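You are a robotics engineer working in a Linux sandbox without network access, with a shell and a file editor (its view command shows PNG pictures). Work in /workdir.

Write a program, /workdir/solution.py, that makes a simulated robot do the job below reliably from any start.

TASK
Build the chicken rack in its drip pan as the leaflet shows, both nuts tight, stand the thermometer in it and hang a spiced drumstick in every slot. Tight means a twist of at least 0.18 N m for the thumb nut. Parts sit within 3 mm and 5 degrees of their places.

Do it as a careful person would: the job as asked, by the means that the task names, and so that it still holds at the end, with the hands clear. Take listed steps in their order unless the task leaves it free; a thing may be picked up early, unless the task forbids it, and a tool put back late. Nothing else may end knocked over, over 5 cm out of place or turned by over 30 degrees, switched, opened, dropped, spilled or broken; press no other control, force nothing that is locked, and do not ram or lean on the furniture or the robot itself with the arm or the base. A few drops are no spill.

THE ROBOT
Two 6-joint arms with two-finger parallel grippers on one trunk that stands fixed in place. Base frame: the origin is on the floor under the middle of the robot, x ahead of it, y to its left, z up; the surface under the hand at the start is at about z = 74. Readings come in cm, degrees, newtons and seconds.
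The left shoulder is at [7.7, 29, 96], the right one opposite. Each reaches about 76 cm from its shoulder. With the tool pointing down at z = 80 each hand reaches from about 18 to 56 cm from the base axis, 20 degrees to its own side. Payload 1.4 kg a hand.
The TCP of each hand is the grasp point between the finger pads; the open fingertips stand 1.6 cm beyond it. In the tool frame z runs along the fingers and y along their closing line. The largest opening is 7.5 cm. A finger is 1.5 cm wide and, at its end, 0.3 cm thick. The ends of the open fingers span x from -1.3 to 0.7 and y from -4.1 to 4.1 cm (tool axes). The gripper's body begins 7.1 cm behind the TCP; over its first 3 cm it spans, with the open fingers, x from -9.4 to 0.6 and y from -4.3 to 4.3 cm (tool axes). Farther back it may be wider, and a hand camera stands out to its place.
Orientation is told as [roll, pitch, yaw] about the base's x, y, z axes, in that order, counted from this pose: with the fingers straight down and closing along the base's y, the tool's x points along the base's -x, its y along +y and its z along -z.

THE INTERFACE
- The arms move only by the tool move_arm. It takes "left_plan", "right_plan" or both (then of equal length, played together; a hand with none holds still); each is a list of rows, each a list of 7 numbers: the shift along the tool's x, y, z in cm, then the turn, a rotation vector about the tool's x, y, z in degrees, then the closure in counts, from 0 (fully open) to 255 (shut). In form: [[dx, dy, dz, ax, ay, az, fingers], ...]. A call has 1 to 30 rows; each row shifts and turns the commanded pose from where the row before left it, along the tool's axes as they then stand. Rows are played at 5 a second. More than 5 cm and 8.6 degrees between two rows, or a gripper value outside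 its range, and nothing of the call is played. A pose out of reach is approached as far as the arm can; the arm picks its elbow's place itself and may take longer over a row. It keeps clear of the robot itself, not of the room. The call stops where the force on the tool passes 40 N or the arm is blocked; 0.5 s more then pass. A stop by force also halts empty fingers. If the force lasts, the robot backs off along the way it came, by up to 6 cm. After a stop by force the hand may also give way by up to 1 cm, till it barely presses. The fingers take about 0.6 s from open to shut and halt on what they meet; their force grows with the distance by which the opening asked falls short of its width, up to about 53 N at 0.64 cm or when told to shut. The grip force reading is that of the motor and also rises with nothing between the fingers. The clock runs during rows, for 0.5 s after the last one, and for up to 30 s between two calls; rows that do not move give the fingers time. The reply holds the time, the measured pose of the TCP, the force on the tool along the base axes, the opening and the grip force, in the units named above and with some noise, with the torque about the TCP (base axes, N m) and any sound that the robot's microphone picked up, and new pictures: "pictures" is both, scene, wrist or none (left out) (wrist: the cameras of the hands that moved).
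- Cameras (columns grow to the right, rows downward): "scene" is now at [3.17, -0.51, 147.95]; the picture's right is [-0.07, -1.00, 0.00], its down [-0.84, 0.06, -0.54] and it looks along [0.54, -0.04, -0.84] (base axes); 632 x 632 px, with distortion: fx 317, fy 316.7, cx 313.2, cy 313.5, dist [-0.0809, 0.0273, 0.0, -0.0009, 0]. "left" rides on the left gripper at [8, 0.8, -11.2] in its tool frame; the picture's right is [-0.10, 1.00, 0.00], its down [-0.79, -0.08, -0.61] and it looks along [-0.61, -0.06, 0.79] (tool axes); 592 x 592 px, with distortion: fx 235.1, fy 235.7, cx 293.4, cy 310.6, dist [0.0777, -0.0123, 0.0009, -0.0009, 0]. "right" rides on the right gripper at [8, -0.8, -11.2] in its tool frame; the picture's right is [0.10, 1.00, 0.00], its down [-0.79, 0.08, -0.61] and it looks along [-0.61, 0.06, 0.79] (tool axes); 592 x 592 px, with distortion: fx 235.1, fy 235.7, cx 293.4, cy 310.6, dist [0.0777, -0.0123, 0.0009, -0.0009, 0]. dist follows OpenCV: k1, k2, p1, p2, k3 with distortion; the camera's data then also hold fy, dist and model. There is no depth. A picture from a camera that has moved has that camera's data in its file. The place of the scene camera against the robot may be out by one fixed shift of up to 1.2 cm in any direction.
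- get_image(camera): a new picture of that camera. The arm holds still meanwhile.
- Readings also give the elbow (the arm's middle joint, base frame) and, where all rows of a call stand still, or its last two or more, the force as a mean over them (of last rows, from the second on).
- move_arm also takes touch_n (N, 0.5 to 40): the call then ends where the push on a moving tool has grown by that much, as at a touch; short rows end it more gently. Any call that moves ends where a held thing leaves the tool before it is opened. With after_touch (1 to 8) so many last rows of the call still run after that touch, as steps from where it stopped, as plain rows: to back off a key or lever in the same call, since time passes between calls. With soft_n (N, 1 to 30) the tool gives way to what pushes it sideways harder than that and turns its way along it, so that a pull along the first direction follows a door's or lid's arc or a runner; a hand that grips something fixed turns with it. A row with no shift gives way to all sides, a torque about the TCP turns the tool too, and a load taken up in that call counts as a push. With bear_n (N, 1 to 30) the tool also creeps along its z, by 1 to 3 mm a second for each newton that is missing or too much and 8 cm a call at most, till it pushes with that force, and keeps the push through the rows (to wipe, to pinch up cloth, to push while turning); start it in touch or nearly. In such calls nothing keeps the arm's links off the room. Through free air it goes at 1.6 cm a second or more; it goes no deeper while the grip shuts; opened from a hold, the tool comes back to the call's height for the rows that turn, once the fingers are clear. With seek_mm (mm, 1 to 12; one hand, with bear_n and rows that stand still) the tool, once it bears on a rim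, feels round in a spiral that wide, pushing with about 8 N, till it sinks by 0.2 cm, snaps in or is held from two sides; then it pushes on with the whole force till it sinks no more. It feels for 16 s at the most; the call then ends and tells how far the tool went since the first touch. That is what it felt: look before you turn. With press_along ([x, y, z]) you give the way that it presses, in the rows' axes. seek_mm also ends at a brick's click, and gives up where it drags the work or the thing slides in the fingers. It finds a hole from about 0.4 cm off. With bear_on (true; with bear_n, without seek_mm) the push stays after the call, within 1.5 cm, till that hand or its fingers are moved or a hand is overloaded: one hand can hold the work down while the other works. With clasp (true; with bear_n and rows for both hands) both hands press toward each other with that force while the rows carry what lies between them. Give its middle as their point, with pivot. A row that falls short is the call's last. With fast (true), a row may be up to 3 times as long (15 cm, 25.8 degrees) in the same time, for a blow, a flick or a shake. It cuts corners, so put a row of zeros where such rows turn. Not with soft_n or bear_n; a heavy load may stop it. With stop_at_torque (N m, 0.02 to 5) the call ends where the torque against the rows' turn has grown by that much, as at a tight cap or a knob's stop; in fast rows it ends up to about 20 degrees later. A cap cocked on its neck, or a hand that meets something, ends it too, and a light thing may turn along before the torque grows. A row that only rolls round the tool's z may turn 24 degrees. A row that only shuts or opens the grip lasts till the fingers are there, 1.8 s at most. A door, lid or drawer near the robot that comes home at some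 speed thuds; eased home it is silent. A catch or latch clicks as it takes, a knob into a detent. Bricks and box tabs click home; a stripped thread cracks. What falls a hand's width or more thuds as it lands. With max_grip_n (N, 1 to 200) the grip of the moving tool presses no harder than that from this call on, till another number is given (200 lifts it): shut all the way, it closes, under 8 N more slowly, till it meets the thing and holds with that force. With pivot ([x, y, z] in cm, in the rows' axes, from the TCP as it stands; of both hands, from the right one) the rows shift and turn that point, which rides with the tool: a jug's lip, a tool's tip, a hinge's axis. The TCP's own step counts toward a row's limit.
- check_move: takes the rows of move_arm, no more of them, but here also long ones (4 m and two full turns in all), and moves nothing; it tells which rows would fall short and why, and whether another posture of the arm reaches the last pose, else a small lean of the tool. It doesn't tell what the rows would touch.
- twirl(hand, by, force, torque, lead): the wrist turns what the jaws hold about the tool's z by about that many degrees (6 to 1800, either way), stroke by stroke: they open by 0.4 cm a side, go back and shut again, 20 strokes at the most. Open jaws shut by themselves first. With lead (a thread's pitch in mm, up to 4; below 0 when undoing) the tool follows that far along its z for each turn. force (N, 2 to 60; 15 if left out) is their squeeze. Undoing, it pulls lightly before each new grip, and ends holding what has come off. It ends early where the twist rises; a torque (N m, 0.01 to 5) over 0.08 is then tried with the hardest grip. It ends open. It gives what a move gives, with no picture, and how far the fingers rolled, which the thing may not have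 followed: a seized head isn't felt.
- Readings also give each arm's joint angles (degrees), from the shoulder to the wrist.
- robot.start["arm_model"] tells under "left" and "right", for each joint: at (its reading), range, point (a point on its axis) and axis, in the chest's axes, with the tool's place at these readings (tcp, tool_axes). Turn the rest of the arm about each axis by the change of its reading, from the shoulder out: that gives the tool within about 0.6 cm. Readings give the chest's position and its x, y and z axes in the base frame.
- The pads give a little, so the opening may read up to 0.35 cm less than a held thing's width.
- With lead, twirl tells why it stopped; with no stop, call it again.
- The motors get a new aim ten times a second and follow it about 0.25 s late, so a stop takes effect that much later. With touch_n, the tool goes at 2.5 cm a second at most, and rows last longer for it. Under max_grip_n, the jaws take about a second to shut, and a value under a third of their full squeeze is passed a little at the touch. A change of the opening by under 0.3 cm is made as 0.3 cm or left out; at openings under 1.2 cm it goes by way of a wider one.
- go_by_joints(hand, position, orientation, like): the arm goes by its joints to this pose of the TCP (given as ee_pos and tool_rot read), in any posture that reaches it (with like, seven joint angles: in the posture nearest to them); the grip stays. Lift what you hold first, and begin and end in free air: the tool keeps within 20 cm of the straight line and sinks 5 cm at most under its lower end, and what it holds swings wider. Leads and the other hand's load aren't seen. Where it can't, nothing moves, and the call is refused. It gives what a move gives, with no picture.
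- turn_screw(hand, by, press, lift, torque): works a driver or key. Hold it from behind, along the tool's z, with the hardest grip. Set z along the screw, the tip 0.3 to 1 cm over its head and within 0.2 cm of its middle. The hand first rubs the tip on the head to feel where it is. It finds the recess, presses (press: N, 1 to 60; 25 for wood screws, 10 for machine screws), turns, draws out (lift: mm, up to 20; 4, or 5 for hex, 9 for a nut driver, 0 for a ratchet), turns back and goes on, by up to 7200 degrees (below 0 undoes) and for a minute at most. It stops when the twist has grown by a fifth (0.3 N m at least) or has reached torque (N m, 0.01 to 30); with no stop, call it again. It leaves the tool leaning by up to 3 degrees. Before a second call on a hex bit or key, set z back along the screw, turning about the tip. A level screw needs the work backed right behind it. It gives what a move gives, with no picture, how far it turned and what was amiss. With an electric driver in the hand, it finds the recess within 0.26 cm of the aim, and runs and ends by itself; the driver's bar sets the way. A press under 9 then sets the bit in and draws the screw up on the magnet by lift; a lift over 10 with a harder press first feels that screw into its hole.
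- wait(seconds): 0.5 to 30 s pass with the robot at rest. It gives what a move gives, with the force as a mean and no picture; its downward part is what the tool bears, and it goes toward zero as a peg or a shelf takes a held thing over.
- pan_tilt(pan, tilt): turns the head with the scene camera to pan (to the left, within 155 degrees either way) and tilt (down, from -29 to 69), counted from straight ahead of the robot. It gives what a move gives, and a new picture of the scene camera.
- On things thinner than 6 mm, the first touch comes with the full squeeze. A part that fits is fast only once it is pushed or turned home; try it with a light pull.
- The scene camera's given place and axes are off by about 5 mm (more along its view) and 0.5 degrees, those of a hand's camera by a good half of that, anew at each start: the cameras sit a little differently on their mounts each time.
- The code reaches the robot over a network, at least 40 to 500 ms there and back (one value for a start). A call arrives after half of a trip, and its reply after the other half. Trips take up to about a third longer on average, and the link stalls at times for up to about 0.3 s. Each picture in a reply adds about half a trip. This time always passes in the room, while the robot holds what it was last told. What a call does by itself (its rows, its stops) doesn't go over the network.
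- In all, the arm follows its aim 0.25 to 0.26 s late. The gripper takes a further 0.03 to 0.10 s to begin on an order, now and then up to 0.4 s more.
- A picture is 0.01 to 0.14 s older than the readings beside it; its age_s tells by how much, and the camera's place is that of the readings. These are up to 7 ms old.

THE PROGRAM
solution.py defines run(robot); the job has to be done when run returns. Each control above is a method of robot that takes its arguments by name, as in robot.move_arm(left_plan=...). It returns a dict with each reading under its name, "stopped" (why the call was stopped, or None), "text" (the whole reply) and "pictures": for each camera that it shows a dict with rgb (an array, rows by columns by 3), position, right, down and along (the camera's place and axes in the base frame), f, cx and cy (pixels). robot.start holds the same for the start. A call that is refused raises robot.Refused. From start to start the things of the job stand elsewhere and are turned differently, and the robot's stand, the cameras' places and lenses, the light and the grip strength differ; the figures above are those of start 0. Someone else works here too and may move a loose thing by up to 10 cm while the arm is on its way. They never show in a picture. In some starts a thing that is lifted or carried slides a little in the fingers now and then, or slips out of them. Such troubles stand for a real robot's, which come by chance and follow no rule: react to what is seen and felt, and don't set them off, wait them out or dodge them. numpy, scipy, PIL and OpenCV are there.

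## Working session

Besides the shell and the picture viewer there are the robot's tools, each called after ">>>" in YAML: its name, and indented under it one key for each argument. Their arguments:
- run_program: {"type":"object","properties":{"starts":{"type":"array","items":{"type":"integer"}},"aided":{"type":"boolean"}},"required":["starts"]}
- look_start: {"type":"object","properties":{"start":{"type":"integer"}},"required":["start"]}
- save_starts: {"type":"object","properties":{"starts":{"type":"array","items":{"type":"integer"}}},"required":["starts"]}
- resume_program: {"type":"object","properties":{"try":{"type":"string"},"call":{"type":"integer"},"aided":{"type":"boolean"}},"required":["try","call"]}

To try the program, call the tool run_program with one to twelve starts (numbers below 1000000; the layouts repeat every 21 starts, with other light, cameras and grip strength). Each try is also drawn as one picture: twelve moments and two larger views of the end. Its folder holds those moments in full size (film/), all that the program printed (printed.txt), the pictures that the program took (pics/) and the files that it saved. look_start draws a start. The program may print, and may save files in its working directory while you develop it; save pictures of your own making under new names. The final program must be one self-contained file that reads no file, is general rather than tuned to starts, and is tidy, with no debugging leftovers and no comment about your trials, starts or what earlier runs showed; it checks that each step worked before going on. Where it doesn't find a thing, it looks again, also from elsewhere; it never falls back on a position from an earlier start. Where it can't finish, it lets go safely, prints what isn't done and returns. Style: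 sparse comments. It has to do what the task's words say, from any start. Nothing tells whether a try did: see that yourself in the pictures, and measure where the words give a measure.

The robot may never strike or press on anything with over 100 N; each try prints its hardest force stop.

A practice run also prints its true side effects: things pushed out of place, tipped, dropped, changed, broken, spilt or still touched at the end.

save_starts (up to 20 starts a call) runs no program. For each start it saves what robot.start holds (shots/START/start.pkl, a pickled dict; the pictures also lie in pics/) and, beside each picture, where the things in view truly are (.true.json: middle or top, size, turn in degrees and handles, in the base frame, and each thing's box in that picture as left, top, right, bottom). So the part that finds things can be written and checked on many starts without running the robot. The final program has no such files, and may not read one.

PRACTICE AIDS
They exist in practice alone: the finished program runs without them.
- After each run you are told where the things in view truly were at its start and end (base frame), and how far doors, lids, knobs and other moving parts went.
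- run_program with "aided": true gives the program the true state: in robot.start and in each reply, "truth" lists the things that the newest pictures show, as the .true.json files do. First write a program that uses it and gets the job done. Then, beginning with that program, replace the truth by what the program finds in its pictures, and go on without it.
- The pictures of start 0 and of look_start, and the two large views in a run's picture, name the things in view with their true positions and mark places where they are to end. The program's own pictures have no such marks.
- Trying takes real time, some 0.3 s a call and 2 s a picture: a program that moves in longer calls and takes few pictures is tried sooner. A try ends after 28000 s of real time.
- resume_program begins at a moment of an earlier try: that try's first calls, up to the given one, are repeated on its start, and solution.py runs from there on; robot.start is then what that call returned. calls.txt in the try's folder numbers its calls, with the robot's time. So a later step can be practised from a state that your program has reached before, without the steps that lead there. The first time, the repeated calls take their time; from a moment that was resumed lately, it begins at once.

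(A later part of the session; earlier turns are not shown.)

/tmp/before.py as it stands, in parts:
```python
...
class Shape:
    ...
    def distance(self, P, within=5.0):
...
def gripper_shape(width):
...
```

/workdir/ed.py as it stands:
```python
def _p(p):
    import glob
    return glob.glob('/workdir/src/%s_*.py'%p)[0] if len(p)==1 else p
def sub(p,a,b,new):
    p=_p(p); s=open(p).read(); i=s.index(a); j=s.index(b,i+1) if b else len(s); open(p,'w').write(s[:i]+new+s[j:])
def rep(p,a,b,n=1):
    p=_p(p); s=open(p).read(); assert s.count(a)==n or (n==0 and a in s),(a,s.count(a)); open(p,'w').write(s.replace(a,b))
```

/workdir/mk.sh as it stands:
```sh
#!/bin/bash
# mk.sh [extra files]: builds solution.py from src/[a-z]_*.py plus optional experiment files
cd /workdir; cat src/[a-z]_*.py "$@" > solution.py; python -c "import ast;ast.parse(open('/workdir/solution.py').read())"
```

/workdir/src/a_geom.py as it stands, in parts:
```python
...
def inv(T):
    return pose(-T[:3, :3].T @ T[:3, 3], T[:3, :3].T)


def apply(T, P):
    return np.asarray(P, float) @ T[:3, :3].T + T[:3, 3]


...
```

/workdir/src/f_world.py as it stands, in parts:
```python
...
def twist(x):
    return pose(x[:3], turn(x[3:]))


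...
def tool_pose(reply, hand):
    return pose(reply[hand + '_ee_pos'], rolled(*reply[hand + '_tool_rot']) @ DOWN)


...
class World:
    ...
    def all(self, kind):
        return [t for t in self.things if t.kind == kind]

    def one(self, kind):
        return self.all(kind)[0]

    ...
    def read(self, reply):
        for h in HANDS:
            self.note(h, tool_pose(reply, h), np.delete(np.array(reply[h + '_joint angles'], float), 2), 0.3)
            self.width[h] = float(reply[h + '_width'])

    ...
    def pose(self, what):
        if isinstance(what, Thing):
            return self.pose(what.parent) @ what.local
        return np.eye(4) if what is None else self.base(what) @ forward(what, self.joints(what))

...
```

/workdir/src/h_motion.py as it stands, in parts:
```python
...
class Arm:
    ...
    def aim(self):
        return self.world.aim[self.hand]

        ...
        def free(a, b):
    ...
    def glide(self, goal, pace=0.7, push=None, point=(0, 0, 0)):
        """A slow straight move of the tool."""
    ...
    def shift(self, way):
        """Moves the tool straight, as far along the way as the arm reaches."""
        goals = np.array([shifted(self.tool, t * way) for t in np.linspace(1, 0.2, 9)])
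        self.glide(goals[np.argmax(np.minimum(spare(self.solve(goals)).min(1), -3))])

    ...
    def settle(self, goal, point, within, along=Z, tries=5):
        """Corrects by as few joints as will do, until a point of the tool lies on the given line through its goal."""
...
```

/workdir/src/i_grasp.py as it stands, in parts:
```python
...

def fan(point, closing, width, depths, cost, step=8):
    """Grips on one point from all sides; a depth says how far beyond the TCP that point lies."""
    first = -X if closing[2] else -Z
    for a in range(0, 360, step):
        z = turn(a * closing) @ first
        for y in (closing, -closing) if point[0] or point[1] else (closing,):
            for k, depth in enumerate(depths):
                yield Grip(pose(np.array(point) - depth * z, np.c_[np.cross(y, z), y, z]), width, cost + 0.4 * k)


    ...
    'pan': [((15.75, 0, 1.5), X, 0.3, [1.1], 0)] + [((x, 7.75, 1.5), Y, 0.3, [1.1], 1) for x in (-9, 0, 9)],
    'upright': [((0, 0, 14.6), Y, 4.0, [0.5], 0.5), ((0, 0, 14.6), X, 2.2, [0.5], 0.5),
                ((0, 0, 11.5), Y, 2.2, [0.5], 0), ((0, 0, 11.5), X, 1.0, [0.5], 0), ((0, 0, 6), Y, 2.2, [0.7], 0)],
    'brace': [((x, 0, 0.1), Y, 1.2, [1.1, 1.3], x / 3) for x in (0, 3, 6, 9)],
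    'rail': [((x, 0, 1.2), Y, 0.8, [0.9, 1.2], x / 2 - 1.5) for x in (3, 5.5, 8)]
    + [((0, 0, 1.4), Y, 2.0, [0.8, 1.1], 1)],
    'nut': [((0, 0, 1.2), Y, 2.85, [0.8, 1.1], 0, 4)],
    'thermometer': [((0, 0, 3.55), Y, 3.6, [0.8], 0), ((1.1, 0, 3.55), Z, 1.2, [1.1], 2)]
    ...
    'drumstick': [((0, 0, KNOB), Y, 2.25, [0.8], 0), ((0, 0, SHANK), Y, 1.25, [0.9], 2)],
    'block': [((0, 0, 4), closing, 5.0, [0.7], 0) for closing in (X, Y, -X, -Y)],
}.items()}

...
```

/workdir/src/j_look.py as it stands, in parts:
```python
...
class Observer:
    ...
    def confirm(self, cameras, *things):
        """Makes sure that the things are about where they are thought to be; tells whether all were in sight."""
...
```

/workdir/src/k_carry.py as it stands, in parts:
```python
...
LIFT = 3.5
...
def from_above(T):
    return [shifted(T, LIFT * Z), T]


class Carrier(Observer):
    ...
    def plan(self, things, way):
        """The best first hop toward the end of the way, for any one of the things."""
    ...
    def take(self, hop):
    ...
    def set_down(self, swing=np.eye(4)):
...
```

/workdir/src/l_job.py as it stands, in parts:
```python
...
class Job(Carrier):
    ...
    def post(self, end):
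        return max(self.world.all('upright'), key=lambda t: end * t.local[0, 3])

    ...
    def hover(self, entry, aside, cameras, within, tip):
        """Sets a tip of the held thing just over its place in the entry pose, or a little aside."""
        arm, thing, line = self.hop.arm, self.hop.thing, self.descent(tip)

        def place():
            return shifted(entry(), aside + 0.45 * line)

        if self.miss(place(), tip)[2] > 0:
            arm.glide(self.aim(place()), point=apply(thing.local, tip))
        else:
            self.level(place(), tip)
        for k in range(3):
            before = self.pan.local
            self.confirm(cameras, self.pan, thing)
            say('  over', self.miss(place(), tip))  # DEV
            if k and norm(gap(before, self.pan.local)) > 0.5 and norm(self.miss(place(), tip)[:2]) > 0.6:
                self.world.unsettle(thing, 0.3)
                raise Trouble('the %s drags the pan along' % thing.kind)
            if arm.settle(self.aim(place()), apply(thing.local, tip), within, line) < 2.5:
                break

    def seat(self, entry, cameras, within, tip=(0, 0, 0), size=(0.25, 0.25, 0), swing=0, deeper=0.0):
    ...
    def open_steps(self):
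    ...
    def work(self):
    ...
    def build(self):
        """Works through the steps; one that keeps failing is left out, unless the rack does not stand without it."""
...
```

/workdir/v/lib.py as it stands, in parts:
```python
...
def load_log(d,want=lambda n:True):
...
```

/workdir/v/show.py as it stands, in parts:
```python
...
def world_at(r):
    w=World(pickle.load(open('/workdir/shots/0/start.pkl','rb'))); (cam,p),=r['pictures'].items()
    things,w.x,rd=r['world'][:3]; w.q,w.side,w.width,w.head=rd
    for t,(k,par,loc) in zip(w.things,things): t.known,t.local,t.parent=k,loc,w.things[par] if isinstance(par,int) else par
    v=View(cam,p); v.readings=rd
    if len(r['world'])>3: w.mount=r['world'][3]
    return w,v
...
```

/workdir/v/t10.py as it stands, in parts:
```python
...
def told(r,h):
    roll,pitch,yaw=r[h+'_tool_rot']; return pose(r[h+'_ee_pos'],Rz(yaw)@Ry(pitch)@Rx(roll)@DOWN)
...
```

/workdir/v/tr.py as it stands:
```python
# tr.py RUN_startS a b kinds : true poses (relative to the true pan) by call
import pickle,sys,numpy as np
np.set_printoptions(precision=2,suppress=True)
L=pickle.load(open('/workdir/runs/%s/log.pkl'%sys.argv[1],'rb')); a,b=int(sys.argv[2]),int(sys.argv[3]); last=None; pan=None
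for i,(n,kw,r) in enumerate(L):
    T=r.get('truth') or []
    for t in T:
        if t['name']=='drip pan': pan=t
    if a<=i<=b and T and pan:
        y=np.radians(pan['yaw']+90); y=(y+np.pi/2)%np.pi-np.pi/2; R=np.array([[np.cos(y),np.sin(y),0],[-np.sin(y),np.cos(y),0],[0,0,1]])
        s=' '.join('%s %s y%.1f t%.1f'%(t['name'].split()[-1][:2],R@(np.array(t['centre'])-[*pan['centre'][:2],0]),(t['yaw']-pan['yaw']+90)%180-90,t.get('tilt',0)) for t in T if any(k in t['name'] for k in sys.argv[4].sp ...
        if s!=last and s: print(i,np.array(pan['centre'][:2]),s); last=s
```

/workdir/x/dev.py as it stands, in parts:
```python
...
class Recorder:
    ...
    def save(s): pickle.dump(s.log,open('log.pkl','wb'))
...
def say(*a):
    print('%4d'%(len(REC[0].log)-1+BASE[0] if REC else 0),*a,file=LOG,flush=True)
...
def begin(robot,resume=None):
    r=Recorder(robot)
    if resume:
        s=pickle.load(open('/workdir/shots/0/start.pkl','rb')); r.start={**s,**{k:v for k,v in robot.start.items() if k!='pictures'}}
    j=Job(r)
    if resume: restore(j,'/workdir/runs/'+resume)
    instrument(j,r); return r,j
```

```bash
cd /workdir && grep -n "STEP\|TROUBLE" runs/047_start186/dbg.txt | cut -c1-150 | head -12; n=$(grep "STEP the brace" runs/047_start186/dbg.txt | sed -n 4p | awk '{print $1}'); m=$(grep "TROUBLE" runs/047_start186/dbg.txt | head -1 | awk '{print $1}'); v/lg 047_start186 $n $m 170; python v/tr.py 047_start186 $n $m upright,brace | sed 's/  */ /g'
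```

```text
19:  22 STEP the far upright 56.3 36.0
37:  58 STEP the near upright 116.3 96.3
53:  94 STEP the brace 177.8 158.6
76: 150 STEP the brace 285.6 280.5
97: 195 STEP the brace 380.6 372.9
115: 237 STEP the brace 462.9 457.4
176: 351 TROUBLE the brace does not sit right ['fit_brace2457']
177: 351 STEP the brace 678.1 685.2
201: 407 TROUBLE the upright has left its place ['fit_brace2425', 'review2369']
202: 407 STEP the far upright 853.6 809.7
209: 419 TROUBLE stopped in row 9 (right hand): the held thing left the tool; the commanded pose is now the measured one ['fit_upright2406', 'bring217
217: 438 STEP putting back the block 937.4 809.7
 237 STEP the brace 462.9 457.4
 237 PLAN brace 1s left w 1.2 2.8 at [42. -1. 77.] q [45. 47. 91. 19. 112. 41.] to [42. -1. 77.] q [45. 46. 92. 19. 112. 41.] cost 0.9 1.0 3.9
 243 see l 0.07 | br 1.00 0.02/0.1 [-0.1 -0.07 -0.03]
 245 see l 0.03 | br 0.78 0.23/3.9 [-0.07 -0.13 -0.25]
 248 see l 0.09 | br 0.91 0.07/0.5 [-0.08 -0.12 -0.18]
 249 jaws (0, 200) 1.15 53.7
 252 see l 0.05 | br 0.86 0.03/0.6 [-0.13 -0.05 -0.2]
 256 see lr 0.02 0.09 | pa 0.87 0.00/0.0 | br 0.73 0.09/0.6 [-0.06 -0.02 -0.1]
 259 see lr 0.04 0.07 | pa 0.88 0.01/0.0 | br 0.66 0.61/2.4 [-0.16 0.04 0.53]
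 259 over [-0.13 0.2 1.01 1.03 2.19 -0.23]
 262 see lr 0.02 0.06 | pa 0.90 0.01/0.0 | br 0.70 0.02/0.5 [-0.16 0.09 0.53]
 262 over [-0.02 -0.05 0.07 2.32 0.22 -0.19]
 264 settle [-0.02 -0.05 0.07] [0.01 -0.04 0.1] [0.01 -0.04 0.11]
 265 down [0.04 -0.03 -0.27 0.01 0.34 -0.01] [0.2 0.4 2.6] [0. 0. 1.]
 266 down [0.02 -0.02 -0.28 0.06 0.31 -0.05] [1.2 -0.7 2.] [0. 0. 1.]
 269 see lr 0.07 0.07 | pa 0.89 0.01/0.0 | br 0.77 0.31/2.8 [-0.17 0.09 0.6]
 269 over [-0.14 0.23 0.86 2.08 2.59 0.18]
 274 settle [-0.14 0.23 0.86] [-0.13 -0.01 0.15] [-0.11 0.04 0.14] [0.04 0.03 0.09] [0.04 0.05 0.08] [0.04 0.11 0.08]
 276 see lr 0.07 0.09 | pa 0.90 0.01/0.0 | br 0.62 0.02/0.3 [-0.17 0.16 0.58]
 276 over [-0.03 0.11 -0.01 3.33 0.49 -0.3]
 281 settle [-0.03 0.11 -0.01] [-0.03 0.13 -0.01] [-0.03 0.09 -0.] [-0.03 0.04 -0.] [-0.03 0.05 0.] [-0.03 0.05 0.]
 282 down [-0.02 0.13 -0.41 0.12 0.21 0.11] [0.8 -2. -1.5] [0. 0. 1.]
 283 stir [0.01 0.15 -0.69 0.57 -0.37 0.26] [-2. 1.9 1.9]
 284 deep [0.03 0.13 -0.73 0.49 -0.32 0.25] [-5.3 4.2 3.6]
 286 see lr 0.01 0.11 | pa 0.89 0.01/0.0 | br 0.73 0.07/0.7 [-0.13 0.19 0.57]
 286 seen [0.02 0.15 -0.56 0.95 0.13 0.24]
 289 see lr 0.08 0.06 | pa 0.89 0.01/0.0 | br 0.77 0.03/0.3 [-0.21 0.13 0.56]
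 289 over [-0.17 0.23 -0.17 0.9 0.32 -0.03]
 294 settle [-0.17 0.23 -0.17] [-0.02 0.2 -0.19] [-0.02 0.22 -0.19] [-0.02 0.23 -0.2] [-0.03 0.22 -0.19] [-0.03 0.21 -0.19]
 296 see lr 0.02 0.07 | pa 0.89 0.01/0.0 | br 0.78 0.01/0.2 [-0.15 0.18 0.51]
 296 over [-0.01 0.22 -0.2 0.98 -0.03 -0.2]
 301 settle [-0.01 0.22 -0.2] [-0. 0.2 -0.19] [-0.05 0.21 -0.16] [-0.06 0.21 -0.16] [-0.06 0.19 -0.16] [-0.06 0.18 -0.16]
 303 see lr 0.03 0.08 | pa 0.90 0.01/0.0 | br 0.77 0.00/0.2 [-0.13 0.16 0.49]
 303 over [-0.09 0.2 -0.17 0.98 0.19 -0.19]
 307 settle [-0.09 0.2 -0.17] [-0.12 0.17 -0.04] [-0.03 -0.11 -0.01] [-0.03 -0.31 -0.] [-0.03 0.02 0.]
 308 down [0.04 -0.05 0.01 -0.23 0.11 -0.11] [-0.9 0. 1.6] [0. 0. 1.]
 309 stir [-0.01 0.27 -0.43 0.94 -0.45 0.85] [-1.5 1.9 -0.6]
 310 deep [0.08 0.25 -0.55 0.98 -0.31 0.31] [-4.7 3.6 3.6]
 312 see lr 0.03 0.08 | pa 0.87 0.03/0.0 | br 0.71 0.26/2.3 [-0.1 0.22 0.55]
 312 seen [0.03 0.28 0.2 1.53 1.88 0.22]
 315 see lr 0.07 0.05 | pa 0.89 0.01/0.0 | br 0.64 0.35/1.2 [-0.14 0.07 0.22]
 315 over [0.02 -0.26 -0.43 0.07 -1.17 0.71]
 317 settle [0.02 -0.26 -0.43] [-0.14 -0.19 -0.24] [0.14 -0.05 -0.25]
 319 see lr 0.01 0.05 | pa 0.72 0.01/0.0 | br 0.90 0.16/1.5 [-0.11 0.1 0.06]
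 319 over [0.12 -0.04 -0.11 -0.82 1.05 -0.22]
 322 settle [0.12 -0.04 -0.11] [0.39 -0. 0.22] [0.11 -0.12 0.11] [0.06 -0.05 0.09]
 323 down [0.03 -0.09 -0.16 -0.28 0.02 -0.09] [0. 0.3 1.9] [0. 0. 1.]
 324 stir [0.23 0.01 -0.52 0.08 -0.73 0.43] [1.3 -2.7 -1.3]
 325 deep [0.29 -0.08 -0.69 0.06 -0.69 0.29] [-2.4 4.2 3.]
 327 see lr 0.02 0.06 | pa 0.73 0.01/0.0 | br 0.83 0.03/0.6 [-0.07 0.07 0.04]
 327 seen [0.27 -0.09 -0.56 -0.01 -0.24 0.26]
 330 see lr 0.11 0.04 | pa 0.72 0.00/0.0 | br 0.88 0.01/0.1 [-0.09 0.07 -0.04]
 330 over [-0.15 0.06 -0.05 -0.26 -0.03 -0.35]
 332 down [0.06 -0.05 -0.51 -0.05 -0.32 0.18] [-1.1 2. 0.4] [0. 0. 1.]
 333 stir [0.22 -0.03 -0.95 0.54 -1.07 0.49] [-1.9 1.1 0.5]
 334 deep [0.24 -0.07 -0.91 0.28 -0.97 0.43] [-2.2 1.7 3.1]
 336 see lr 0.01 0.06 | pa 0.74 0.01/0.0 | br 0.82 0.02/0.1 [-0.12 0.03 0.01]
 336 seen [0.24 -0.07 -0.99 0.24 -1.11 0.46]
 337 jaws (0, 3) 1.2 6.3
 351 choose [0.35 0.71 0.35 0.59 0.37 0.5 0.43 0.41 0.45 0.47 0.35 0.28 0.4 0.54 0.34 0.36 0.26 0.23]
 351 left [0.02 -0.03 0.05] [-0.02 -0.79 1.31]
 351 TROUBLE the brace does not sit right ['fit_brace2457']
 351 STEP the brace 678.1 685.2
237 [37.3 -1.6] up [-13.4 0.03 82.6 ] y0.0 t0.0 up [13.5 -0.04 82.6 ] y0.0 t0.0 br [ 0.1 -0. 76.2] y0.0 t0.0
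249 [37.3 -1.6] up [-13.4 0.03 82.6 ] y0.0 t0.0 up [13.5 -0.04 82.6 ] y0.0 t0.0 br [ 0.1 -0. 76.2] y0.0 t1.0
250 [37.3 -1.6] up [-13.4 0.03 82.6 ] y0.0 t0.0 up [13.5 -0.04 82.6 ] y0.0 t0.0 br [ 0. 0. 77.9] y0.0 t1.0
251 [37.3 -1.6] up [-13.4 0.03 82.6 ] y0.0 t0.0 up [13.5 -0.04 82.6 ] y0.0 t0.0 br [ 0. 0.1 78.2] y-1.0 t3.0
257 [37.3 -1.6] up [-13.4 0.03 82.6 ] y0.0 t0.0 up [13.5 -0.04 82.6 ] y0.0 t0.0 br [ 0. 0.1 78.4] y-1.0 t2.0
260 [37.3 -1.6] up [-13.4 0.03 82.6 ] y0.0 t0.0 up [13.5 -0.04 82.6 ] y0.0 t0.0 br [ 0.1 -0.2 77.9] y0.0 t3.0
265 [37.3 -1.6] up [-13.4 0.03 82.6 ] y0.0 t0.0 up [13.5 -0.04 82.6 ] y0.0 t0.0 br [ 0.1 -0.1 77.3] y0.0 t1.0
267 [37.3 -1.6] up [-13.4 0.03 82.6 ] y0.0 t0.0 up [13.5 -0.04 82.6 ] y0.0 t0.0 br [ 0. 0.2 78.1] y0.0 t0.0
270 [37.3 -1.6] up [-13.4 0.03 82.6 ] y0.0 t0.0 up [13.5 -0.04 82.6 ] y0.0 t0.0 br [-0. -0.1 77.7] y0.0 t2.0
272 [37.3 -1.6] up [-13.4 0.03 82.6 ] y0.0 t0.0 up [13.5 -0.04 82.6 ] y0.0 t0.0 br [ 0.1 -0.1 77.7] y0.0 t2.0
282 [37.3 -1.6] up [-13.4 0.03 82.6 ] y0.0 t0.0 up [13.5 -0.04 82.6 ] y0.0 t0.0 br [ 0.1 -0. 76.9] y0.0 t3.0
283 [37.3 -1.6] up [-13.4 0.03 82.6 ] y0.0 t0.0 up [13.5 -0.04 82.6 ] y0.0 t0.0 br [ 0.1 0.1 76.8] y0.0 t3.0
285 [37.3 -1.6] up [-13.4 0.03 82.6 ] y0.0 t0.0 up [13.5 -0.04 82.6 ] y0.0 t0.0 br [ 0.1 -0. 76.8] y0.0 t3.0
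287 [37.3 -1.6] up [-13.4 0.03 82.6 ] y0.0 t0.0 up [13.5 -0.04 82.6 ] y0.0 t0.0 br [ 0. 0. 77.6] y0.0 t3.0
290 [37.3 -1.6] up [-13.4 0.03 82.6 ] y0.0 t0.0 up [13.5 -0.04 82.6 ] y0.0 t0.0 br [ 0.1 -0.1 77.7] y0.0 t4.0
293 [37.3 -1.6] up [-13.4 0.03 82.6 ] y0.0 t0.0 up [13.5 -0.04 82.6 ] y0.0 t0.0 br [ 0.1 -0.1 77.7] y0.0 t3.0
297 [37.3 -1.6] up [-13.4 0.03 82.6 ] y0.0 t0.0 up [13.5 -0.04 82.6 ] y0.0 t0.0 br [ 0.1 -0.1 77.7] y0.0 t4.0
298 [37.3 -1.6] up [-13.4 0.03 82.6 ] y0.0 t0.0 up [13.5 -0.04 82.6 ] y0.0 t0.0 br [-0. -0.1 77.7] y0.0 t3.0
304 [37.3 -1.6] up [-13.4 0.03 82.6 ] y0.0 t0.0 up [13.5 -0.04 82.6 ] y0.0 t0.0 br [ 0. 0. 77.7] y0.0 t3.0
305 [37.3 -1.6] up [-13.4 0.03 82.6 ] y0.0 t0.0 up [13.5 -0.04 82.6 ] y0.0 t0.0 br [ 0.09 -0.4 77.8 ] y0.0 t4.0
306 [37.3 -1.6] up [-13.4 0.03 82.6 ] y0.0 t0.0 up [13.5 -0.04 82.6 ] y0.0 t0.0 br [ 0.09 -0.5 77.9 ] y0.0 t5.0
307 [37.3 -1.6] up [-13.4 0.03 82.6 ] y0.0 t0.0 up [13.5 -0.04 82.6 ] y0.0 t0.0 br [ 0.09 -0.3 77.8 ] y0.0 t4.0
308 [37.3 -1.6] up [-13.4 0.03 82.6 ] y0.0 t0.0 up [13.5 -0.04 82.6 ] y0.0 t0.0 br [ 0.09 -0.3 77.5 ] y0.0 t4.0
309 [37.3 -1.6] up [-13.4 0.03 82.6 ] y0.0 t0.0 up [13.5 -0.04 82.6 ] y0.0 t0.0 br [ 0.11 0.3 77.3 ] y1.0 t3.0
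310 [37.4 -1.6] up [-13.5 0.04 82.6 ] y0.0 t0.0 up [13.4 -0.03 82.6 ] y0.0 t0.0 br [ 0.1 0.1 77.2] y0.0 t3.0
313 [37.4 -1.6] up [-13.5 0.04 82.6 ] y0.0 t0.0 up [13.4 -0.03 82.6 ] y0.0 t0.0 br [ 0.1 -0.1 78. ] y0.0 t5.0
316 [37.4 -1.6] up [-13.5 0.04 82.6 ] y0.0 t0.0 up [19.6 -0.24 79.3 ] y-2.0 t64.0 br [ 0.1 -0.2 78. ] y-1.0 t5.0
317 [37.4 -1.6] up [-13.5 0.04 82.6 ] y0.0 t0.0 up [19.6 -0.24 79.3 ] y-2.0 t64.0 br [ 0.2 -0.1 78. ] y-1.0 t5.0
320 [37.4 -1.6] up [-13.5 0.04 82.6 ] y0.0 t0.0 up [19.6 -0.24 79.3 ] y-2.0 t64.0 br [ 0.2 -0.1 78.6] y0.0 t5.0
321 [37.4 -1.6] up [-13.5 0.04 82.6 ] y0.0 t0.0 up [19.6 -0.24 79.3 ] y-2.0 t64.0 br [ 0.1 -0.1 78.3] y0.0 t5.0
322 [37.4 -1.6] up [-13.5 0.04 82.6 ] y0.0 t0.0 up [19.6 -0.24 79.3 ] y-2.0 t64.0 br [ 0. 0. 78.3] y0.0 t5.0
323 [37.4 -1.6] up [-13.5 0.04 82.6 ] y0.0 t0.0 up [19.6 -0.24 79.3 ] y-2.0 t64.0 br [-0. -0.2 77.8] y-1.0 t5.0
324 [37.4 -1.6] up [-13.4 -0.07 82.6 ] y0.0 t0.0 up [19.5 -0.24 79.3 ] y-2.0 t64.0 br [ 0.2 0.1 77.5] y0.0 t5.0
325 [37.4 -1.6] up [-13.4 -0.07 82.6 ] y0.0 t0.0 up [19.5 -0.24 79.3 ] y-2.0 t64.0 br [ 0.3 -0.11 77.4 ] y0.0 t5.0
328 [37.4 -1.6] up [-13.5 -0.06 82.6 ] y0.0 t0.0 up [19.6 -0.24 79.3 ] y-2.0 t64.0 br [-0.1 -0.1 78.4] y-1.0 t5.0
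330 [37.4 -1.6] up [-13.5 -0.06 82.6 ] y0.0 t0.0 up [19.5 -0.24 79.3 ] y-2.0 t64.0 br [-0.1 -0.1 78.4] y-1.0 t5.0
331 [37.4 -1.6] up [-13.5 -0.06 82.6 ] y0.0 t0.0 up [19.5 -0.34 79.3 ] y-2.0 t64.0 br [-0.1 -0.1 78.4] y-1.0 t5.0
332 [37.4 -1.6] up [-13.5 -0.06 82.6 ] y0.0 t0.0 up [19.5 -0.34 79.3 ] y-2.0 t64.0 br [ 0.1 -0.1 77.5] y0.0 t5.0
333 [37.4 -1.6] up [-13.4 0.03 82.6 ] y0.0 t0.0 up [19.5 -0.24 79.3 ] y-2.0 t64.0 br [ 0.2 -0. 77.2] y0.0 t5.0
334 [37.4 -1.6] up [-13.4 -0.07 82.6 ] y0.0 t0.0 up [19.5 -0.24 79.3 ] y-2.0 t64.0 br [ 0.3 -0.01 77.2 ] y0.0 t5.0
337 [37.4 -1.6] up [-13.4 -0.07 82.6 ] y0.0 t0.0 up [19.5 -0.24 79.3 ] y-2.0 t64.0 br [ 0.3 -0.01 77.2 ] y0.0 t6.0
338 [37.4 -1.6] up [-13.4 -0.07 82.6 ] y0.0 t0.0 up [19.5 -0.24 79.3 ] y-2.0 t64.0 br [ 0.3 -0.11 77.1 ] y0.0 t4.0
340 [37.4 -1.6] up [-13.4 -0.07 82.6 ] y0.0 t0.0 up [19.5 -0.34 79.3 ] y-2.0 t64.0 br [ 0.3 -0.11 77.1 ] y0.0 t4.0
341 [37.4 -1.6] up [-13.4 -0.07 82.6 ] y0.0 t0.0 up [19.5 -0.34 79.3 ] y-2.0 t64.0 br [ 0.3 -0.01 77.1 ] y0.0 t4.0
342 [37.4 -1.6] up [-13.4 -0.07 82.6 ] y0.0 t0.0 up [19.5 -0.34 79.3 ] y-2.0 t64.0 br [ 0.3 -0.11 77.1 ] y0.0 t4.0
```

```bash
cd /workdir && cat > /tmp/d.py <<'E'
exec(open('/workdir/v/show.py').read().split("if __name__")[0])
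np.set_printoptions(precision=2,suppress=True,linewidth=200)
n=int(sys.argv[2])
L=list(load_log(sys.argv[1],lambda k:k==n))
w,v=world_at(L[n][2])
h='left'; br=w.one('brace'); ups=w.all('upright'); far=max(ups,key=lambda t:w.pose(t)[0,3])
print('sd?',br.local[:3,3],'tool',w.pose(h)[:3,3])
def end(T): 
    ends=apply(inv(w.pose(w.one('pan')))@T@br.local,[[-12.8,0,0],[12.8,0,0]]); return ends[np.argsort(ends[:,0])].ravel()
C=w.pose(h)@inv(w.told[h] if 0 else tool_pose(L[n-2][2],h))
for c in range(n+1,n+int(sys.argv[3])):
    if 'left_plan' not in L[c][1]: continue
    T=T if c>n+1 else w.pose(h)
    for row in L[c][1]['left_plan']:
        T=T@twist(np.array(row[:6])); print('  ',end(T))
    print(c,'q',np.array(L[c][2]['left_joint angles']),'read',end(C@tool_pose(L[c][2],h)),L[c][2]['left_force'])
print(np.array(L[n-2][2]['left_joint angles']),end(w.pose(h)))
E
v/py /tmp/d.py 047_start186 315 3; sed -n '/def brace_shape/,/^def /p;/def pan_shape/,/^def /p' src/c_parts.py
```

```text
sd? [ 4.46  0.07 -2.92] tool [42.25 -1.41 79.18]
   [-12.43   0.03   2.94  13.12   1.03   4.1 ]
   [-12.07   0.12   2.93  13.47   1.51   4.09]
   [-11.71   0.28   2.92  13.81   1.99   4.09]
   [-11.56   0.34   2.92  13.94   2.19   4.09]
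   [-11.56   0.34   2.92  13.94   2.19   4.09]
   [-12.69   0.39   3.12  12.9    0.59   3.84]
   [-13.19   0.32   3.25  12.4   -0.13   3.69]
   [-13.44   0.29   3.32  12.15  -0.48   3.62]
   [-13.44   0.29   3.32  12.15  -0.48   3.62]
316 q [ 46.8  38.8   0.  104.8   2.1 116.9  40.8] read [-12.87  -0.01   3.49  12.7   -0.11   4.87] [0.1, 0.2, -1.0]
   [-13.74   0.32   3.23  11.86  -0.11   3.48]
   [-14.01   0.35   3.26  11.58  -0.21   3.38]
   [-14.21   0.42   3.28  11.38  -0.23   3.29]
   [-14.3    0.45   3.28  11.29  -0.24   3.25]
   [-14.3    0.45   3.28  11.29  -0.24   3.25]
   [-12.91   0.12   3.14  12.68   0.05   3.84]
   [-12.54   0.13   3.13  13.05   0.27   3.96]
   [-12.35   0.13   3.12  13.24   0.37   4.02]
   [-12.35   0.13   3.12  13.24   0.37   4.02]
317 q [ 46.3  38.8   0.  104.8   2.1 117.2  40.9] read [-12.55   0.12   3.45  13.     0.31   4.92] [-0.3, 0.5, -0.6]
[ 47.3  38.8   0.  104.8   2.3 118.8  41.4] [-12.81  -0.18   3.3   12.72   0.13   5.15]
def pan_shape():
    s = Shape()
    s.face(mirrored(arc(14.85, 6.85, 1.15, 0, 90) + arc(-14.85, 6.85, 1.15, 90, 180)), 2.0, 1, METAL)
    s.block(-15.8, 15.8, -7.8, 7.8, 0, FLOOR - 0.05)
    for a in (1, -1):
        s.block(a * 15.6, a * 15.9, -7.3, 7.3, 0, 2.03)
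        s.block(-15.3, 15.3, a * 7.6, a * 7.9, 0, 2.03)
        for b in (1, -1):
            s.box(a * SPAN - 1.8, a * SPAN + 1.8, b * 5.08, b * 5.44, FLOOR, SEAT, DARK)
            for c in (1, -1):
                s.box(a * SPAN + c * 1.48, a * SPAN + c * 1.82, b * 1.48, b * 5.42, FLOOR, SEAT, DARK)
        s.beads((-14.9, a * 6.9, 1), (14.9, a * 6.9, 1), 16, 1)
        s.beads((a * 14.9, -5, 1), (a * 14.9, 5, 1), 6, 1)
    inside = s.distance(s.edges[:, :3] + 0.1 * s.edges[:, 6:9] - 0.1 * s.edges[:, 11:12] * Z) < 0
    by_wall = (s.edges[:, 12] == DARK) & (abs(s.edges[:, 0]) > SPAN + 1.75)
    s.edges = s.edges[~inside & ~by_wall]
    return s


def upright_shape():
def brace_shape():
    s = Shape(0.3, 0.03)
    s.plate(-12.85, 12.85, -0.6, 0.6, -0.6, 0.6)
    s.beads((-12.25, 0, 0), (12.25, 0, 0), 25, 0.6)
    return s


def rail_shape():
```

```bash
cd /workdir && cat >> /tmp/d.py <<'E'
g=gripper_shape(1.2).balls; T=w.pose(h)
d=far.shape.distance(apply(inv(w.pose(far))@T,g[:,:3]),np.full(len(g),20.))-g[:,3]; print('room',d.min(),g[d.argmin()],'z',T[:3,2])
E
v/py /tmp/d.py 047_start186 315 1;v/py /tmp/d.py 046_start153 250 1; v/py v/show.py 047_start186 480 314 315:upright0,0,0,4:70 315:upright1,0,0,4:70 318 319 319:upright1,0,0,4:70:x
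```

```text
sd? [ 4.46  0.07 -2.92] tool [42.25 -1.41 79.18]
[ 47.3  38.8   0.  104.8   2.3 118.8  41.4] [-12.81  -0.18   3.3   12.72   0.13   5.15]
room 4.446266028540297 [-8.  -2.  -6.8  1.4] z [ 0.68 -0.05 -0.73]
sd? [ 5.14 -0.02 -2.06] tool [49.13 -1.18 79.54]
[ 41.2  54.3   0.   70.5  33.1 118.   42.9] [-12.9   -0.22   3.3   12.64  -0.2    5.  ]
room 3.191290066200024 [-8.  -2.  -6.8  1.4] z [ 0.58  0.11 -0.81]
```

View /workdir/v/a.png

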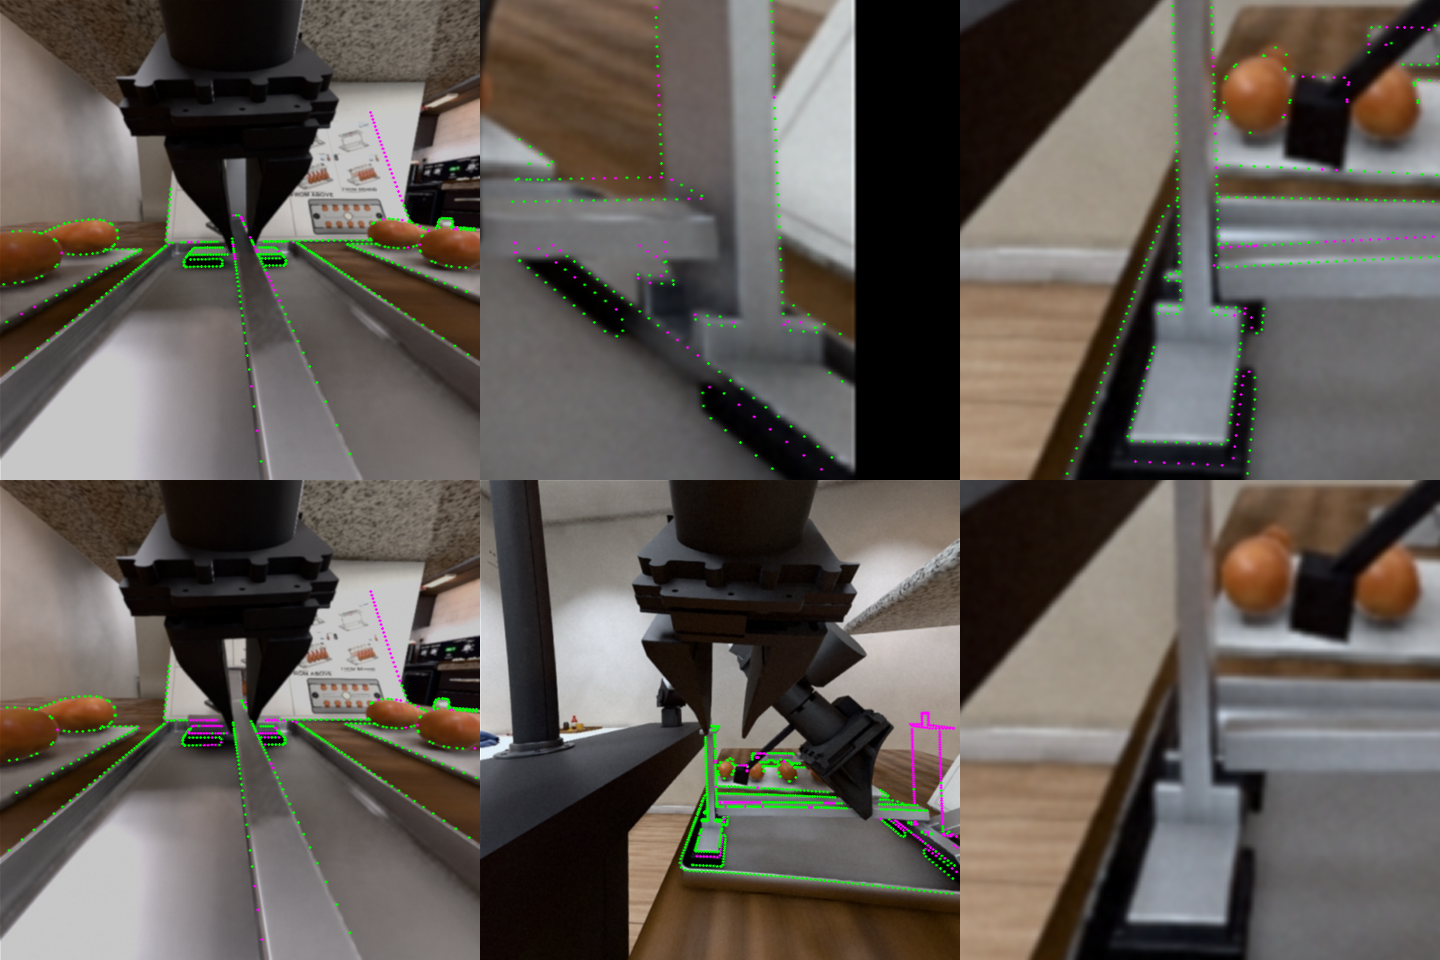

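```bash
cd /workdir && cat > /tmp/e.py <<'E'
exec(open('/workdir/ed.py').read())
rep('l', """            if arm.settle(self.aim(place()), apply(thing.local, tip), within, line) < 2.5:
                break
""", """            hemmed_in = not thing.free.all()  # the run-up of a fine correction would push an upright over
            if arm.settle(self.aim(place()), apply(thing.local, tip), within, line, 0 if hemmed_in else 5) < 2.5:
                break
            if hemmed_in:
                arm.glide(self.aim(place()), 0.25, 0 * Z, apply(thing.local, tip))
""")
rep('i', """    'upright': [((0, 0, 14.6), Y, 4.0, [0.5], 0.5), ((0, 0, 14.6), X, 2.2, [0.5], 0.5),
                ((0, 0, 11.5), Y, 2.2, [0.5], 0), ((0, 0, 11.5), X, 1.0, [0.5], 0), ((0, 0, 6), Y, 2.2, [0.7], 0)],
""", """    'upright': [((0, 0, 13.7), Y, 4.0, [0], 0.5), ((0, 0, 13.7), X, 2.2, [0], 0.7),
                ((0, 0, 14.6), Y, 4.0, [0.5], 3), ((0, 0, 14.6), X, 2.2, [0.5], 3),
                ((0, 0, 11.5), Y, 2.2, [0.5], 0), ((0, 0, 11.5), X, 1.0, [0.5], 0), ((0, 0, 6), Y, 2.2, [0.7], 0)],
""")
rep('i', """    'block': [((0, 0, 4), closing, 5.0, [0.7], 0) for closing in (X, Y, -X, -Y)],
""", """    'block': [((0, 0, z), closing, 5.0, [0.7], 2 * z - 6) for z in (3, 4) for closing in (X, Y, -X, -Y)],
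""")
E
python /tmp/e.py; sed -n '/def block_shape/,/^def /p' src/c_parts.py
python - <<'E'
import re
s=open('/workdir/v/up1.py').read()
s=re.sub(r"FAM=\{.*?\}\n", "FAM={'old':((0,0,14.6),Y,4.0,[0.5],0),'newY':((0,0,13.7),Y,4.0,[0],0),'newX':((0,0,13.7),X,2.2,[0],0),'deeperY':((0,0,13.2),Y,4.0,[0],0)}\n", s, flags=re.S)
open('/workdir/v/up1.py','w').write(s)
E
v/py v/up1.py | awk '{printf "%s | ", $0; if (NR%2) print ""}' | sed 's/0.._start//g'
```

```text
def block_shape():
    s = Shape(0.5, 0.03)
    s.face(rectangle(-2.5, 2.5, -2.5, 2.5), 0, -1, ANY, RIM)
    s.corners(rectangle(-2.5, 2.5, -2.5, 2.5), 0, 5.5, ANY)
    s.plate(-2.5, 2.5, -2.5, 2.5, 0, 5.5, BRIGHT)
    for x, y in rectangle(-1.7, 1.7, -1.7, 1.7):
        s.beads((x, y, 1), (x, y, 4.5), 2, 1)
    return s


def leaflet_shape():
21 ['old', 'newY', 'newX', 'deeperY'] | 
186  1 x37  1.1/32  1.1/32  1.3/40  1.2/32 | 174  1 x44  1.3/48  1.4/48  8.1/80  1.4/48 | 
171  1 x45  1.1/32  1.1/32  1.4/48  1.2/32 | 170  1 x39  1.0/24  1.0/24  1.1/32  1.1/24 | 
163  1 x41  1.2/32  1.3/32  1.5/40  1.5/32 | 157  1 x46  1.3/48  1.3/48  7.1/80  1.3/48 | 
114  1 x46  1.4/48  1.4/48   -p     1.4/48 | 88  1 x36  1.1/24  1.5/24  1.4/40  2.3/24 | 
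168  1 x46  1.3/48  1.4/48  3.2/72  1.3/40 | 167  1 x46  1.2/40  1.2/40  3.5/56  1.2/40 | 
161  1 x42  4.8/40   -p     2.2/72   -p    | 158  1 x46  1.4/48  1.6/48  3.4/80  1.7/48 | 
152  1 x46  1.3/48  1.3/48  3.9/64  1.3/48 | 106  1 x46  1.5/40  1.4/40  3.7/64  1.4/40 | 
99  1 x44  2.2/40  2.1/40  4.3/56  2.0/40 | 97  1 x46  1.6/40  1.8/40  3.4/64  1.9/40 | 
92  1 x42  2.1/40  2.0/32  2.2/64  2.0/32 | 91  1 x41  1.7/40  1.5/32  1.9/56  1.5/32 | 
103  1 x39  1.1/32  1.1/32  1.5/40  1.2/32 | 101  1 x46  1.3/48  1.4/48  6.0/72  1.4/48 | 
75  1 x38  2.5/32  2.7/32  1.5/56  3.0/32 | 186 -1 x37  0.9/ 0  0.9/ 0  0.9/ 0  0.9/ 0 | 
174 -1 x43  0.9/ 0  0.9/ 0  0.9/ 0  0.9/ 0 | 171 -1 x45  0.9/ 0  0.9/ 0  0.9/ 0  0.9/ 0 | 
170 -1 x39  0.9/ 0  0.9/ 0  0.9/ 0  0.9/ 0 | 163 -1 x41  0.9/ 0  0.9/ 0  0.9/ 0  0.9/ 0 | 
157 -1 x46  1.5/32  1.9/32  1.4/48  1.9/32 | 114 -1 x46  1.0/16  1.0/16  1.0/16  1.0/16 | 
88 -1 x36  0.9/ 0  0.9/ 0  1.3/ 8  1.0/ 0 | 168 -1 x44  0.9/ 0  0.9/ 0  0.9/ 0  0.9/ 0 | 
167 -1 x44  0.9/ 0  0.9/ 0  0.9/ 0  0.9/ 0 | 161 -1 x42  0.9/ 0  0.9/ 0  0.9/ 0  0.9/ 0 | 
158 -1 x44  0.9/ 8  0.9/ 0  0.9/ 0  0.9/ 0 | 152 -1 x44  0.9/ 0  0.9/ 0  0.9/ 0  0.9/ 0 | 
106 -1 x44  0.9/ 0  0.9/ 0  0.9/ 0  0.9/ 0 | 99 -1 x44  0.9/ 0  0.9/ 0  0.9/ 0  0.9/ 0 | 
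97 -1 x44  0.9/ 0  0.9/ 0  0.9/ 0  0.9/ 0 | 92 -1 x42  0.9/ 0  0.9/ 0  0.9/ 0  1.0/ 0 | 
91 -1 x41  0.9/ 0  0.9/ 0  0.9/ 0  0.9/ 0 | 103 -1 x39  0.9/ 0  0.9/ 0  0.9/ 0  0.9/ 0 | 
101 -1 x44  0.9/ 0  0.9/ 0  0.9/ 0  0.9/ 0 | 75 -1 x38  0.9/ 0  0.9/ 0  0.9/ 0  0.9/ 0 | 
```

```bash
cd /workdir && cat > /tmp/e.py <<'E'
exec(open('/workdir/ed.py').read())
rep('i', "def fan(point, closing, width, depths, cost, step=8):", "def fan(point, closing, width, depths, cost, angles=range(0, 360, 8)):")
rep('i', "for a in range(0, 360, step):", "for a in angles:")
rep('i', "[0.8, 1.1], 0, 4)]", "[0.8, 1.1], 0, range(0, 360, 4))]")
rep('i', """[((0, 0, 13.7), Y, 4.0, [0], 0.5), ((0, 0, 13.7), X, 2.2, [0], 0.7),
""", """[((0, 0, 13.7), Y, 4.0, [0], 0.5, range(-80, 25, 8)), ((0, 0, 13.7), X, 2.2, [0], 0.7, range(-80, 25, 8)),
""")
rep('i', """    'upright': [((0, 0, 13.7), Y, 4.0, [0], 0.5, range(-80, 25, 8)), ((0, 0, 13.7), X, 2.2, [0], 0.7, range(-80, 25, 8)),
""", """    'upright': [((0, 0, 13.7), Y, 4.0, [0], 0.5, range(-80, 25, 8)),
                ((0, 0, 13.7), X, 2.2, [0], 0.7, range(-80, 25, 8)),
""")
E
python /tmp/e.py
cat > x/frame.py <<'E'

def run(robot):
    r, j = begin(robot); t0=time.time(); w=j.world
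    steps=j.steps; N=[2]; j.steps=lambda: itertools.islice(steps(),N[0]); j.looked_over=True
    hover=j.hover; offs=[]; sign=1 if int(robot.start['left_ee_pos'][0]*100)%2 else -1
    def hover2(entry,aside,*a):
        if j.hop.thing.kind=='brace' and offs: aside=sign*offs.pop()*entry()[:3,1]; say('FORCED')
        return hover(entry,aside,*a)
    j.hover=hover2; cb=j.check_brace
    def cb2(b,g):
        try: return cb(b,g)
        finally:
            T=[t for t in r.last.get('truth') or [] if 'brace' in t['name']]
            print('ok %d'%b.done,T and 'z%.1f t%d;'%(T[0]['centre'][2]-76.2,T[0]['tilt']),end=' ')
    j.check_brace=cb2
    survey=j.survey; homes={}
    def survey2():
        survey(); homes.update({t:w.pose(t) for t in w.all('upright')})
    j.survey=survey2
    try:
        j.work()
        if not j.open_steps():
            for end in (-1,1):
                t=j.post(end) if end<0 else next(u for u in w.all('upright') if u.done); t.done=False; way=from_above(homes[t]); say('STEP away')
                hop=j.plan([t],way); j.take(hop); hop.arm.shift(LIFT*Z); j.confirm([hop.arm.hand],t); j.set_down()
            j.build()
        N[0]=3; j.build()
        for o in (.25,-.25,None):
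            if not j.open_steps():
                w.one('brace').done=False; offs[:]=[o]*bool(o); j.build()
    except Exception: say(traceback.format_exc()); print(traceback.format_exc()[-100:])
    say('END',list(j.open_steps()),'sim',j.arms['right'].reply['time'],'wall',time.time()-t0); print('open:',len(j.open_steps()))
    r.save()
E
./mk.sh x/dev.py x/frame.py
```

```text
(no output)
```

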